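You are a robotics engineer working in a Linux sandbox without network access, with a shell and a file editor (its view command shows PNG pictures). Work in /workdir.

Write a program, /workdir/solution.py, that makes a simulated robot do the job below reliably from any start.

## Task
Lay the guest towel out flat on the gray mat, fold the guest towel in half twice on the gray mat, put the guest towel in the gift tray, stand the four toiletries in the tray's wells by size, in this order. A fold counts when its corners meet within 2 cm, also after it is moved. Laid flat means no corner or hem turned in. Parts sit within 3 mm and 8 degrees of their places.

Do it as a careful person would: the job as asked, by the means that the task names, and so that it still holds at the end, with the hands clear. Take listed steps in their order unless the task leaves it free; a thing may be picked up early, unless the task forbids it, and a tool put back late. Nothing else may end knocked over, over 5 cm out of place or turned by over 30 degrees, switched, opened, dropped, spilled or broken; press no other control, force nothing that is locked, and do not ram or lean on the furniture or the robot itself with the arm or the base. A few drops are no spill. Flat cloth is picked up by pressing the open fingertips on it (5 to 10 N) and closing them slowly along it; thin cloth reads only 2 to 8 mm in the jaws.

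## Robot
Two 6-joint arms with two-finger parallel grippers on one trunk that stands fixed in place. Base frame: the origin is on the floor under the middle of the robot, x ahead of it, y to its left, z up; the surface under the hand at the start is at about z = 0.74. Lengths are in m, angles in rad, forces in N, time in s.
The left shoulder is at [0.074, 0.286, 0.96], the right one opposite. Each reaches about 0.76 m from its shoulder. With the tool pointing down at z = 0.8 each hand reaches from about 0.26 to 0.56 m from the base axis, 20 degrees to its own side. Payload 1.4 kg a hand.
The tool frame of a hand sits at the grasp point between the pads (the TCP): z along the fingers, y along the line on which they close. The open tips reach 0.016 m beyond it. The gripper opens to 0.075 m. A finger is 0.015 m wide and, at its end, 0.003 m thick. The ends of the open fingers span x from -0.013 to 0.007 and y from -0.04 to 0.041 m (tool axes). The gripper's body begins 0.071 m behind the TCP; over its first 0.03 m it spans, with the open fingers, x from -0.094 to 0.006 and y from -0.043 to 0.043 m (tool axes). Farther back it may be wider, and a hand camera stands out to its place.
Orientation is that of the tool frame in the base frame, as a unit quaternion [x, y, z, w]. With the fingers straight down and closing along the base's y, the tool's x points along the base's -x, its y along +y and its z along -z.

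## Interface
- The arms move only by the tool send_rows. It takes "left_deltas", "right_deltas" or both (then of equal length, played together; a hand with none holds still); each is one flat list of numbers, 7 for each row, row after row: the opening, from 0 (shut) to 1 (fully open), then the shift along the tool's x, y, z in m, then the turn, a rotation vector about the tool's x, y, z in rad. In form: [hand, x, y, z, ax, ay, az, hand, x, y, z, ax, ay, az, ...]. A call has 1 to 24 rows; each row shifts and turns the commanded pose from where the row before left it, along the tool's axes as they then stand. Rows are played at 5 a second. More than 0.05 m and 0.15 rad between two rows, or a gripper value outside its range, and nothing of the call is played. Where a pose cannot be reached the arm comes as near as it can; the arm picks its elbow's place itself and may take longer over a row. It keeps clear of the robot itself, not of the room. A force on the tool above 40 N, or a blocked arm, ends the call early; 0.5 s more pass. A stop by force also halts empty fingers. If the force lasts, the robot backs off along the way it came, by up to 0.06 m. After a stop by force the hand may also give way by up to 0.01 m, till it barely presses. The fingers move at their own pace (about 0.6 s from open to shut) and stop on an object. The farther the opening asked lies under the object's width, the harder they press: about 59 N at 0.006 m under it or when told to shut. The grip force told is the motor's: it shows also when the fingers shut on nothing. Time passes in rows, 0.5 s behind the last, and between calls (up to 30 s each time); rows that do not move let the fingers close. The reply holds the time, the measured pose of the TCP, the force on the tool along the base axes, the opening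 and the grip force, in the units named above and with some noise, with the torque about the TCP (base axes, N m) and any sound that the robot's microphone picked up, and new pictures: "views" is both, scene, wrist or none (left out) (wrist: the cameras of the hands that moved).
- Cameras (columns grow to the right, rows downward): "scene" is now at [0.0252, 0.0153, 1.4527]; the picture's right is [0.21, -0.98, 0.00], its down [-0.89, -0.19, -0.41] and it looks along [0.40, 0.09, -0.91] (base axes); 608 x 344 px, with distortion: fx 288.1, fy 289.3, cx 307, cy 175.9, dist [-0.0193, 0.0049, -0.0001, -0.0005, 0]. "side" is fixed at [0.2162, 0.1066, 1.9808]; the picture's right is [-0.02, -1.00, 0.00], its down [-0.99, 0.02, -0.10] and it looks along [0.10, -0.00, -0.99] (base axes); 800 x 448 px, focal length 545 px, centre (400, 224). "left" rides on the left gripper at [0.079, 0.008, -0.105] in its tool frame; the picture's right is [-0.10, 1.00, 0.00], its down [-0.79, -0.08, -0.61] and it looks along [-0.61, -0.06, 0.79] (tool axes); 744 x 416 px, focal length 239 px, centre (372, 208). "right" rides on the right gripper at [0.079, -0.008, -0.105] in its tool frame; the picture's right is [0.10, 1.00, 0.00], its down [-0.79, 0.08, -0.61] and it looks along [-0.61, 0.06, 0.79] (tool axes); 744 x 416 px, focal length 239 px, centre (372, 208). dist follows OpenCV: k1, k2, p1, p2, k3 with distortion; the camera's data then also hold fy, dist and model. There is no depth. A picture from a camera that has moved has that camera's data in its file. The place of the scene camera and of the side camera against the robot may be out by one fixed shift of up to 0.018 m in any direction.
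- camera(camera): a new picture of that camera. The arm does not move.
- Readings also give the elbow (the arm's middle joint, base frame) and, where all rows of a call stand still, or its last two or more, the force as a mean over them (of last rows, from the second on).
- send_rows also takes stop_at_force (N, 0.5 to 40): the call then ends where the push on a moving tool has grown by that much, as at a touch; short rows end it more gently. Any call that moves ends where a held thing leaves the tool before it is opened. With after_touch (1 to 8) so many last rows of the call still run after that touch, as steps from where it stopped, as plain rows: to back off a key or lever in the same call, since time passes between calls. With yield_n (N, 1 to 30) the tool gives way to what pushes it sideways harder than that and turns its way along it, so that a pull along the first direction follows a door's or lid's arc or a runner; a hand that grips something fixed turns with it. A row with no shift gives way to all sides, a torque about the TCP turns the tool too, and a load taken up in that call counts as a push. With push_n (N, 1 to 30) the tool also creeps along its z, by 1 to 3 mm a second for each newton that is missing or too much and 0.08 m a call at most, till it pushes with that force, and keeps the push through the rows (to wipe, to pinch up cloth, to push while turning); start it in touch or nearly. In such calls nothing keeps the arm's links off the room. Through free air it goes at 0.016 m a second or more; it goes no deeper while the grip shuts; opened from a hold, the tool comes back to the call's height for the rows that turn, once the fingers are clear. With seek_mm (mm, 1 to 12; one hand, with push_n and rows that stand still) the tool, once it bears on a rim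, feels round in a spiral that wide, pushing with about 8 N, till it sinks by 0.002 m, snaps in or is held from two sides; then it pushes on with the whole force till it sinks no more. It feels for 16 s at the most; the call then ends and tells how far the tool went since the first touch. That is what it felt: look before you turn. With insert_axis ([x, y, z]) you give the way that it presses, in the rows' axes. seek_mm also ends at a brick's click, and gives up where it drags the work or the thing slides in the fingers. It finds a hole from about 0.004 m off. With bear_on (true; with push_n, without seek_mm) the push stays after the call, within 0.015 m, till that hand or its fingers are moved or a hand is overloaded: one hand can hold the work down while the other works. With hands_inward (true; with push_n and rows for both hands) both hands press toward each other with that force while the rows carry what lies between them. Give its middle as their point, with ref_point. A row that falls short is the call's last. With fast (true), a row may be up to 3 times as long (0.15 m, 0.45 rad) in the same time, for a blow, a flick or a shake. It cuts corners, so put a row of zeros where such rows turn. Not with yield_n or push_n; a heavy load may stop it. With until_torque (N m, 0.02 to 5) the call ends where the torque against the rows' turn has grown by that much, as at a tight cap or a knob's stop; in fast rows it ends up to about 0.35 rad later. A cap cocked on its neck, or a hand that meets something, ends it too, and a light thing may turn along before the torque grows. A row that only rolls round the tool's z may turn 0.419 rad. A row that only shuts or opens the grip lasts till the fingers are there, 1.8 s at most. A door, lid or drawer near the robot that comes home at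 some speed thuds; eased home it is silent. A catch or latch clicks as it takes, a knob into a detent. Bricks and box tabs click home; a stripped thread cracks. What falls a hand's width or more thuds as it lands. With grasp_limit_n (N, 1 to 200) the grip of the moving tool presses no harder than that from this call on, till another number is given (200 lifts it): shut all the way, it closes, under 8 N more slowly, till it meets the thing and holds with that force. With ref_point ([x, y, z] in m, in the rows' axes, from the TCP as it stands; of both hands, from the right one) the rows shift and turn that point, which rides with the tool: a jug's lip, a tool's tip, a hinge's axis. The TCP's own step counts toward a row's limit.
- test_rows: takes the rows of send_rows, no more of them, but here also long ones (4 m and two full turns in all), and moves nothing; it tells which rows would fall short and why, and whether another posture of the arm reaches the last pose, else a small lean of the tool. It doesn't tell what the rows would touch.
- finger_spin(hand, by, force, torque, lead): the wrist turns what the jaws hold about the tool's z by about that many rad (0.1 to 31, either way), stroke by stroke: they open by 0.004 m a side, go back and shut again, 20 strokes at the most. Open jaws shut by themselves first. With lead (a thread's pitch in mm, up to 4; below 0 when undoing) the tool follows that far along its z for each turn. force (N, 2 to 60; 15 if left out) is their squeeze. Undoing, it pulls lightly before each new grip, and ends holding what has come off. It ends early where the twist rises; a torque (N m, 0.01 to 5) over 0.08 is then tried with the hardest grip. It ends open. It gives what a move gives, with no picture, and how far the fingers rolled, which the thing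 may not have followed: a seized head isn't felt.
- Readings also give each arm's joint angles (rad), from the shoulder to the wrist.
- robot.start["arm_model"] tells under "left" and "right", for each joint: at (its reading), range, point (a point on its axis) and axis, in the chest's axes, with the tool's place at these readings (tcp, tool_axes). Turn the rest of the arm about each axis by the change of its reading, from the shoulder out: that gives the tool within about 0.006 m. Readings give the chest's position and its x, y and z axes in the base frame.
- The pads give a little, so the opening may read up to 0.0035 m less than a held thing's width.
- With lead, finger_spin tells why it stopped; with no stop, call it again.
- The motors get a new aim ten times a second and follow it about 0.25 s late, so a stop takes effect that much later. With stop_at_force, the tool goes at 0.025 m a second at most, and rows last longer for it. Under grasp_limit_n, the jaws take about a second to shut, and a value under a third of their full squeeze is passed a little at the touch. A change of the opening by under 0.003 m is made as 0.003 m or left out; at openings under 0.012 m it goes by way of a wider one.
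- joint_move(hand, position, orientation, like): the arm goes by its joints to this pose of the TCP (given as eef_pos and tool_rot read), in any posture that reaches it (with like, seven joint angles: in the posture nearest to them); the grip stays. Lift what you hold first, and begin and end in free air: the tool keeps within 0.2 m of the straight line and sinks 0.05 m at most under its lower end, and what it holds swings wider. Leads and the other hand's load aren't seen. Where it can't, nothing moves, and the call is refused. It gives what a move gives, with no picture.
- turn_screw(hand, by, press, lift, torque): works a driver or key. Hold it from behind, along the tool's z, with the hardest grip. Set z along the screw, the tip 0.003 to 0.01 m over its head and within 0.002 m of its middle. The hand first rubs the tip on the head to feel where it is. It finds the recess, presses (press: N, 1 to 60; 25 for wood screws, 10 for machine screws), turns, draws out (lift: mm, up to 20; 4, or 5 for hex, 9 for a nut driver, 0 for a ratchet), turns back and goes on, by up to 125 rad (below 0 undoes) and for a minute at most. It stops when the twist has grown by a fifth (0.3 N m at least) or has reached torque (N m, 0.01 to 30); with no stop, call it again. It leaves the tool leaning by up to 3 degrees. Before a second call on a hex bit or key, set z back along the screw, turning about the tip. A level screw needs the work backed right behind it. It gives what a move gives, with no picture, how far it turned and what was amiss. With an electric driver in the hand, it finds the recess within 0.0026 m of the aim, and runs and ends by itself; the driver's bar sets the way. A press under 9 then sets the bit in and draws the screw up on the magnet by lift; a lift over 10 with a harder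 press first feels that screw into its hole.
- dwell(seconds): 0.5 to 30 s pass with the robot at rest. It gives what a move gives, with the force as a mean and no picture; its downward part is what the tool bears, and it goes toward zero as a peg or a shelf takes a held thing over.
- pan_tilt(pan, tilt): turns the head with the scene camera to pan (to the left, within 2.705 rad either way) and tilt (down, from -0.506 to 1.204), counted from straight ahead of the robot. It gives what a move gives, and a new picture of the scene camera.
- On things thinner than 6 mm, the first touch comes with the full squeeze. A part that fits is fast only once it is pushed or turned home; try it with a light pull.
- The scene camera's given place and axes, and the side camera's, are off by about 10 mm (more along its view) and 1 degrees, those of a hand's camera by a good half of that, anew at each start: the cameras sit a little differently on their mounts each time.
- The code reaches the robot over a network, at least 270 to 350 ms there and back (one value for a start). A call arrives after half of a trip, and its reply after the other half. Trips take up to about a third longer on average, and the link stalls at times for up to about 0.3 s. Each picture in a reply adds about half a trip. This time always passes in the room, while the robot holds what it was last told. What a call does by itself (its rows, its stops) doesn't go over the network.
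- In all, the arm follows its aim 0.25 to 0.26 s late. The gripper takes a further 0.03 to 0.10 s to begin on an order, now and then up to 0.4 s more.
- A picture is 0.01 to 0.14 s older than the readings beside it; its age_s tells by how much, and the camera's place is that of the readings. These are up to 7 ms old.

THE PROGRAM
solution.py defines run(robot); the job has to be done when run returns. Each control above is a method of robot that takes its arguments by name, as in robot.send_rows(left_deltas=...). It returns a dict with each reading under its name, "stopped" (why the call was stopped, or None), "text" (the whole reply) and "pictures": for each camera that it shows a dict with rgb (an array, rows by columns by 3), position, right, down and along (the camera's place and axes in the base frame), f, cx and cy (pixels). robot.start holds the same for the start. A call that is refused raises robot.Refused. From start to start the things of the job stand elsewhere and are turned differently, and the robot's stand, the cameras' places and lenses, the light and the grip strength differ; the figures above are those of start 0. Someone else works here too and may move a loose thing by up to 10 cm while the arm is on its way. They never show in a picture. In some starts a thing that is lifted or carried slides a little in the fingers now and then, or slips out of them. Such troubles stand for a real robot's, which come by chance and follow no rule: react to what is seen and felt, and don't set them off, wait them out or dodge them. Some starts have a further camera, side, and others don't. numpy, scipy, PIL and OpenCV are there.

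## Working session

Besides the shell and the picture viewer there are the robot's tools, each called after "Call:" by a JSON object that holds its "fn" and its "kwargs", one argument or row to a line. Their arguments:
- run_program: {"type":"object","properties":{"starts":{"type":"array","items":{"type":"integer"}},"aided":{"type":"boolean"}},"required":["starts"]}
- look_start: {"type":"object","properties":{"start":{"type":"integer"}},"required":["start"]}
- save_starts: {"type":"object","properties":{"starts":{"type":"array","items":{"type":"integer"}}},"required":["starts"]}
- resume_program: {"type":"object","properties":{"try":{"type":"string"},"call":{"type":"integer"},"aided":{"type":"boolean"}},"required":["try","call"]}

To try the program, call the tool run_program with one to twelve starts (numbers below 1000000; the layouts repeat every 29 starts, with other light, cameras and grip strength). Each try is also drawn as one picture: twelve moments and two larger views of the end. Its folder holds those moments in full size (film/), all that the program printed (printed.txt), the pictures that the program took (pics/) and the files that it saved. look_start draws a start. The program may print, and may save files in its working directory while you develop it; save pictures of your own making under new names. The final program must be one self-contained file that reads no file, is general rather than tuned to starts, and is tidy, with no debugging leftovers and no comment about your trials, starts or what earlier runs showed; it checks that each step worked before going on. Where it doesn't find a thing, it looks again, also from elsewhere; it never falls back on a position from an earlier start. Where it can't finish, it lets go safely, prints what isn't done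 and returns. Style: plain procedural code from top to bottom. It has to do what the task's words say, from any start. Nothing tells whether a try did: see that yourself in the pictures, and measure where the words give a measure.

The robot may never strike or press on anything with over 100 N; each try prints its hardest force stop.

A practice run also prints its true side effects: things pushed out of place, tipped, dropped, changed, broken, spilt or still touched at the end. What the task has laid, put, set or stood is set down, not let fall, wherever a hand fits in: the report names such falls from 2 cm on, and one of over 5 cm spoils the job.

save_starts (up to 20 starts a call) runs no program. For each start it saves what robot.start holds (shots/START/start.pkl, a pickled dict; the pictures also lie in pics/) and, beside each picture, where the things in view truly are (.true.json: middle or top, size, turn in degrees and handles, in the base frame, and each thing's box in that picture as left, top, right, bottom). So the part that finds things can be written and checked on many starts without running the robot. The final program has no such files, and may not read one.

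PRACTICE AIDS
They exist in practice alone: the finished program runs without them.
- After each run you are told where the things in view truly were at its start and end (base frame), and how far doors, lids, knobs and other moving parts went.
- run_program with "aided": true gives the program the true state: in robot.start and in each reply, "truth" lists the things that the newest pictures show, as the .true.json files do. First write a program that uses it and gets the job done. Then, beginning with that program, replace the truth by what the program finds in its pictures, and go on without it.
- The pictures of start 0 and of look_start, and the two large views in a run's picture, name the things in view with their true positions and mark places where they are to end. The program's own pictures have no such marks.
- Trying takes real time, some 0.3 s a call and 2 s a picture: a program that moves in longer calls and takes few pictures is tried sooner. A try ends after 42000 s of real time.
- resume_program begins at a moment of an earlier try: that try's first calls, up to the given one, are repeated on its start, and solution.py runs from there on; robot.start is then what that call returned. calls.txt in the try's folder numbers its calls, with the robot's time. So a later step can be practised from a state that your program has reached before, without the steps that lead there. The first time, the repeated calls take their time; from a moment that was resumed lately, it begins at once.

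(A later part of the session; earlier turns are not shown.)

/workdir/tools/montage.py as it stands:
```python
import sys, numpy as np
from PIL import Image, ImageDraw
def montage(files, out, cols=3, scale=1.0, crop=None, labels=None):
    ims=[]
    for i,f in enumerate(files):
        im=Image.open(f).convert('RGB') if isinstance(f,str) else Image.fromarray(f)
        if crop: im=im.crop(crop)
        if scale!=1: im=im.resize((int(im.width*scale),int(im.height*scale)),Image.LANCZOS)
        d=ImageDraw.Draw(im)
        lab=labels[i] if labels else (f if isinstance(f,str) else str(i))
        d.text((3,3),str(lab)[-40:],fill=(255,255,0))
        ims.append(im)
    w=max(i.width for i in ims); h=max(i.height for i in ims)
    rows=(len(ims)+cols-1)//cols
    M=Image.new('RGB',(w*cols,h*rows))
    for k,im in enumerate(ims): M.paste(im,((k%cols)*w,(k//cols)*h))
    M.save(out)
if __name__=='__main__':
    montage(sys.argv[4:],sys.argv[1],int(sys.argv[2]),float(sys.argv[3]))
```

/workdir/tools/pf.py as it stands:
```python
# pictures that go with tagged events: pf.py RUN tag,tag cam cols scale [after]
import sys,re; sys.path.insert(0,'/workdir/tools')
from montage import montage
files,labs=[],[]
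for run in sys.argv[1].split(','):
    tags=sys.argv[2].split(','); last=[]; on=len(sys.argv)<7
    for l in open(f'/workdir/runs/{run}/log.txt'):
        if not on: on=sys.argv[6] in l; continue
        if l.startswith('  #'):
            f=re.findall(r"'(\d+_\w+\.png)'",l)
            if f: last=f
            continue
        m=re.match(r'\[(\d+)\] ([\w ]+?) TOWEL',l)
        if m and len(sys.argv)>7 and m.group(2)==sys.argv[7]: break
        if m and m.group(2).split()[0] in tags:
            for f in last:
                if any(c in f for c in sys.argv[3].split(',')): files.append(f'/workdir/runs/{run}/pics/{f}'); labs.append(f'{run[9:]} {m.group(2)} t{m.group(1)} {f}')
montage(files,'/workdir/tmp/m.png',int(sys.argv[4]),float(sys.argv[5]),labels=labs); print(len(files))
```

```bash
cd /workdir; python tools/ev.py 024 1 | sed -E 's/W\/F.*drag/drag/' | grep -v glide | paste - - | cut -c1-200; python tools/ev.py 024 opened,lifted,patted,fold2 | grep -A4 glide | cut -c1-120 | head -48
```

```text
   r drag(+0.7 +0.2) open(-0.1 +0.3 1.5) lift(-0.1 +0.3 1.4) patt(+0.1 +0.1 1.0)	   l drag(+1.1 +0.3) open(-1.7 -0.6 2.2) lift(-0.8 -0.2 1.4) patt(-0.6 -0.1 1.1)
   r drag(+0.8 +0.7) open(-0.6 +0.6 1.0) lift(-0.4 +0.9 1.1) patt(-0.3 +0.7 0.9)	   l drag(+1.0 +0.3) open(-4.9 -0.3 0.6) lift(-2.2 +0.7 1.4) patt(-2.1 +0.6 1.2)
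   r drag(+1.1 +1.2) open(-0.6 +1.0 1.6) lift(-0.5 +1.1 1.4) patt(-0.4 +0.9 1.0)	   l drag(+1.0 +0.8) open(-1.8 +0.1 1.5) lift(-1.5 +0.2 1.2) patt(-1.4 +0.2 1.0)
   r drag(+3.1 +1.1) open(-0.7 +0.6 0.6) lift(-0.7 +0.8 0.6) patt(-0.6 +0.6 0.6)	   l drag(+1.1 +0.3) open(-1.1 +0.1 1.6) lift(-0.8 +0.4 0.7) patt(-0.7 +0.5 0.7)
   r drag(+0.9 +0.6) open(-2.4 +0.7 1.9) lift(-0.4 +0.9 0.8) patt(-0.3 +0.8 0.6)	   l drag(+1.1 +0.5) open(-1.0 +0.6 0.9) lift(-0.9 +0.6 0.9) patt(-0.9 +0.5 0.9)
   r drag(+1.4 +1.5) open(-0.6 +0.7 0.6) lift(-0.7 +0.7 0.6) patt(-0.6 +0.6 0.6)	   l drag(+1.1 -1.5) open(-2.2 +0.9 1.7) lift(-1.7 +0.5 1.5) patt(-1.5 +0.6 1.0)
   r drag(+1.9 +1.3) open(-1.6 +1.3 1.0) lift(-1.6 +1.2 0.8) patt(-1.8 +1.1 0.6)	   l drag(+0.9 +0.7) open(-2.7 -0.5 1.6) lift(-2.7 -0.3 1.5) patt(-2.6 -0.2 1.1)
   r drag(+0.4 +0.2) open(-0.1 +0.5 0.6) lift(+0.0 +0.6 0.6) patt(+0.1 +0.4 0.6)	   l drag(+0.7 +0.2) open(-2.4 -2.1 1.9) lift(-1.0 -0.2 1.0) patt(-0.9 -0.2 1.0)
   r drag(+1.2 +1.1) open(-0.5 +0.5 0.7) lift(-0.5 +0.5 0.6) patt(-0.3 +0.4 0.6)	   l drag(+1.6 -0.4) open(-2.4 +0.5 1.8) lift(-2.0 +0.5 1.4) patt(-1.8 +0.5 1.2)
   r drag(+0.8 +0.7) open(-1.2 +1.1 1.3) lift(-0.9 +1.2 1.3) patt(-0.7 +1.0 1.1)	   l drag(+1.4 +0.1) open(-0.2 -0.1 1.2) lift(+0.1 -0.4 0.5) patt(+0.3 -0.3 0.6)
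350 {'glide': {'right': 0, 'left': 0}, 'from2': 0.04, 'depth2': 0.035, 'ops': ('v', 'b5',
   opened       (+0.2 +0.6 0.3) (+0.2 +0.1 1.0) (+0.6 +0.1 2.8) (-0.9 -0.8 2.2) span 1.8 at 44.9 52.9 top 5.0 #115
   lifted       (+0.1 +0.4 0.3) (+0.1 -0.1 1.0) (+1.0 -0.2 1.7) (-1.2 -0.1 2.1) span 2.2 at 45.2 58.5 top 4.1 #116
   patted       (+0.1 +0.3 0.3) (+0.0 -0.1 0.9) (+0.9 -0.3 1.5) (-1.2 +0.0 2.0) span 2.1 at 45.4 58.5 top 4.0 #119
   fold2        (+0.1 +0.3 0.3) (+0.0 -0.1 0.9) (+0.9 -0.3 1.5) (-1.2 +0.0 2.0) span 2.1 at 45.4 58.5 top 4.0 #121
--
381 {'glide': {'right': 0.012, 'left': 0.012}, 'from2': 0.04, 'depth2': 0.035, 'ops': ('fl
   opened       (+1.3 +0.8 0.3) (+1.8 -1.1 1.5) (+0.5 +0.5 1.1) (-3.7 -0.2 3.0) span 5.6 at 44.8 54.4 top 3.6 #117
   lifted       (+0.8 +0.0 0.2) (+1.2 -1.9 1.0) (-0.1 +1.2 0.4) (-1.8 +0.5 2.1) span 3.8 at 45.5 58.6 top 3.7 #118
   patted       (+0.7 -0.0 0.2) (+1.2 -1.8 1.1) (-0.2 +1.2 0.4) (-1.6 +0.7 1.8) span 3.8 at 45.6 58.1 top 3.6 #121
   fold2        (+0.7 -0.0 0.2) (+1.2 -1.8 1.1) (-0.2 +1.2 0.4) (-1.6 +0.7 1.8) span 3.8 at 45.6 58.1 top 3.6 #123
--
412 {'glide': {'right': 0.022, 'left': 0.008}, 'from2': 0.04, 'depth2': 0.035, 'ops': ('sc
474 {'glide': {'right': 0.012, 'left': 0.012}, 'from2': 0.06, 'depth2': 0.035, 'ops': ('v'
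507 {'glide': {'right': 0.022, 'left': 0.008}, 'from2': 0.06, 'depth2': 0.035, 'ops': ('fl
   opened       (+1.4 +1.4 0.2) (+2.0 +0.4 1.1) (+1.2 -0.9 2.9) (-4.5 -0.8 4.1) span 6.6 at 41.2 52.8 top 4.7 #117
   lifted       (+0.5 +1.0 0.2) (+1.1 +0.2 1.1) (+0.9 -0.4 1.5) (-2.5 -0.8 4.6) span 3.8 at 42.3 58.0 top 4.6 #118
   patted       (+0.4 +0.5 0.2) (+1.1 -0.3 1.0) (+0.6 -0.5 1.5) (-2.1 +0.5 2.7) span 3.3 at 42.8 58.2 top 4.4 #121
   fold2        (+0.4 +0.5 0.2) (+1.1 -0.3 1.0) (+0.6 -0.5 1.5) (-2.1 +0.5 2.7) span 3.3 at 42.8 58.2 top 4.4 #123
--
570 {'glide': {'right': 0.012, 'left': 0.012}, 'from2': 0.04, 'depth2': 0.026, 'ops': ('b5
   opened       (+0.8 +0.4 0.2) (+1.1 -1.0 1.2) (+0.6 +0.4 1.8) (-2.6 +0.2 3.7) span 3.9 at 47.8 51.2 top 3.9 #117
   lifted       (+0.6 +0.1 0.2) (+0.8 -1.3 0.8) (+0.4 +0.1 1.4) (-1.9 +1.2 2.7) span 3.8 at 47.8 56.9 top 3.8 #118
   patted       (+0.6 +0.0 0.2) (+0.8 -1.3 0.8) (+0.4 +0.0 1.4) (-1.8 +1.2 2.5) span 3.6 at 48.1 55.9 top 3.8 #121
   fold2        (+0.6 +0.0 0.2) (+0.8 -1.3 0.8) (+0.4 +0.0 1.4) (-1.8 +1.2 2.5) span 3.6 at 48.1 55.9 top 3.8 #123
--
602 {'glide': {'right': 0.022, 'left': 0.008}, 'from2': 0.04, 'depth2': 0.026, 'ops': ('v'
   opened       (+2.2 +1.6 0.3) (+2.1 -1.0 1.6) (-1.6 -1.2 4.9) (-2.8 +0.6 4.8) span 5.2 at 44.1 46.6 top 5.5 #116
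   lifted       (+0.9 +0.6 0.3) (+0.9 -2.0 0.8) (+0.3 -0.3 1.0) (-2.1 +1.6 1.1) span 4.7 at 45.1 49.2 top 4.2 #117
   patted       (+0.7 +0.4 0.3) (+1.0 -2.1 0.8) (+0.3 -0.5 1.2) (-2.1 +2.0 0.5) span 5.1 at 45.5 48.8 top 3.9 #120
   fold2        (+0.7 +0.4 0.3) (+1.0 -2.1 0.8) (+0.3 -0.5 1.2) (-2.1 +2.0 0.5) span 5.1 at 45.5 48.8 top 3.9 #122
--
633 {'glide': {'right': 0, 'left': 0}, 'from2': 0.06, 'depth2': 0.026, 'ops': ('flat', 'b9
   opened       (+2.0 +1.0 0.3) (+1.9 -0.0 1.3) (-1.4 -0.4 5.4) (-2.4 -0.4 5.0) span 4.6 at 46.1 58.4 top 5.4 #115
   lifted       (+1.2 +0.0 0.2) (+1.0 -1.0 1.0) (-0.2 +0.3 1.5) (-2.0 +0.6 1.9) span 3.4 at 48.6 63.8 top 4.4 #116
   patted       (+1.2 -0.2 0.2) (+1.2 -1.2 1.1) (-0.4 +0.4 1.2) (-2.0 +1.0 1.6) span 4.0 at 48.8 62.6 top 4.1 #119
   fold2        (+1.2 -0.2 0.2) (+1.2 -1.2 1.1) (-0.4 +0.4 1.2) (-2.0 +1.0 1.6) span 4.0 at 48.8 62.6 top 4.1 #121
--
665 {'glide': {'right': 0.012, 'left': 0.012}, 'from2': 0.06, 'depth2': 0.026, 'ops': ('sc
   opened       (+1.1 +0.6 0.2) (+1.4 -0.9 0.9) (+1.4 +0.4 1.3) (-3.9 -0.0 4.7) span 5.4 at 46.5 54.4 top 4.7 #116
   lifted       (+0.3 +0.2 0.2) (+1.0 -1.3 0.9) (+0.5 +0.1 1.2) (-1.7 +0.9 1.5) span 3.5 at 49.0 58.7 top 4.1 #117
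   patted       (+0.2 +0.1 0.2) (+1.0 -1.2 0.8) (+0.4 +0.1 1.1) (-1.8 +1.1 1.1) span 3.6 at 48.8 58.2 top 4.0 #120
   fold2        (+0.2 +0.1 0.2) (+1.0 -1.2 0.8) (+0.4 +0.1 1.1) (-1.8 +1.1 1.1) span 3.6 at 48.8 58.2 top 4.0 #122
--
695 {'glide': {'right': 0.022, 'left': 0.008}, 'from2': 0.06, 'depth2': 0.026, 'ops': ('b5
   opened       (+2.0 -0.1 0.2) (+1.8 +0.1 0.8) (+0.8 +0.3 1.5) (-4.7 -0.5 3.9) span 6.7 at 49.0 61.0 top 4.5 #114
   lifted       (+1.3 -0.5 0.2) (+1.1 -0.3 0.8) (+0.1 +0.3 1.2) (-2.4 +0.7 2.1) span 3.9 at 51.0 66.6 top 4.3 #115
   patted       (+1.3 -0.5 0.2) (+1.1 -0.4 0.8) (-0.0 +0.2 1.1) (-2.2 +0.7 1.8) span 3.7 at 51.6 66.3 top 4.3 #118
```

```bash
cd /workdir; for r in runs/02[45]_*; do grep -E "\] pin " $r/log.txt | head -2 | cut -c1-110 | tr '\n' ' ' | sed "s/^/${r##*start} /"; echo; done | grep pin; python tools/pf.py 025_start841 hover,pinned,opened,lifted left 4 0.5 FLAT fold1
```

```text
1035 [312] pin [0.0065 0.0003 0.011 ] [-0.0013 -0.0131  0.0132] [355] pin [0.0008 0.0067 0.0185] 
747 [275] pin [ 0.003  -0.0021  0.0089] [ 0.0028 -0.0046  0.0077] [324] pin [-0.0024 -0.0034  0.0177] 
841 [241] pin [ 0.0036 -0.0151  0.0067] [-0.0093 -0.0091  0.008 ] [294] pin [0.0027 0.0061 0.0161] 
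999 [235] pin [ 0.0028 -0.0008  0.0091] [ 0.0012 -0.004   0.0087] [278] pin [-0.0059  0.0068  0.0195] 
10
```

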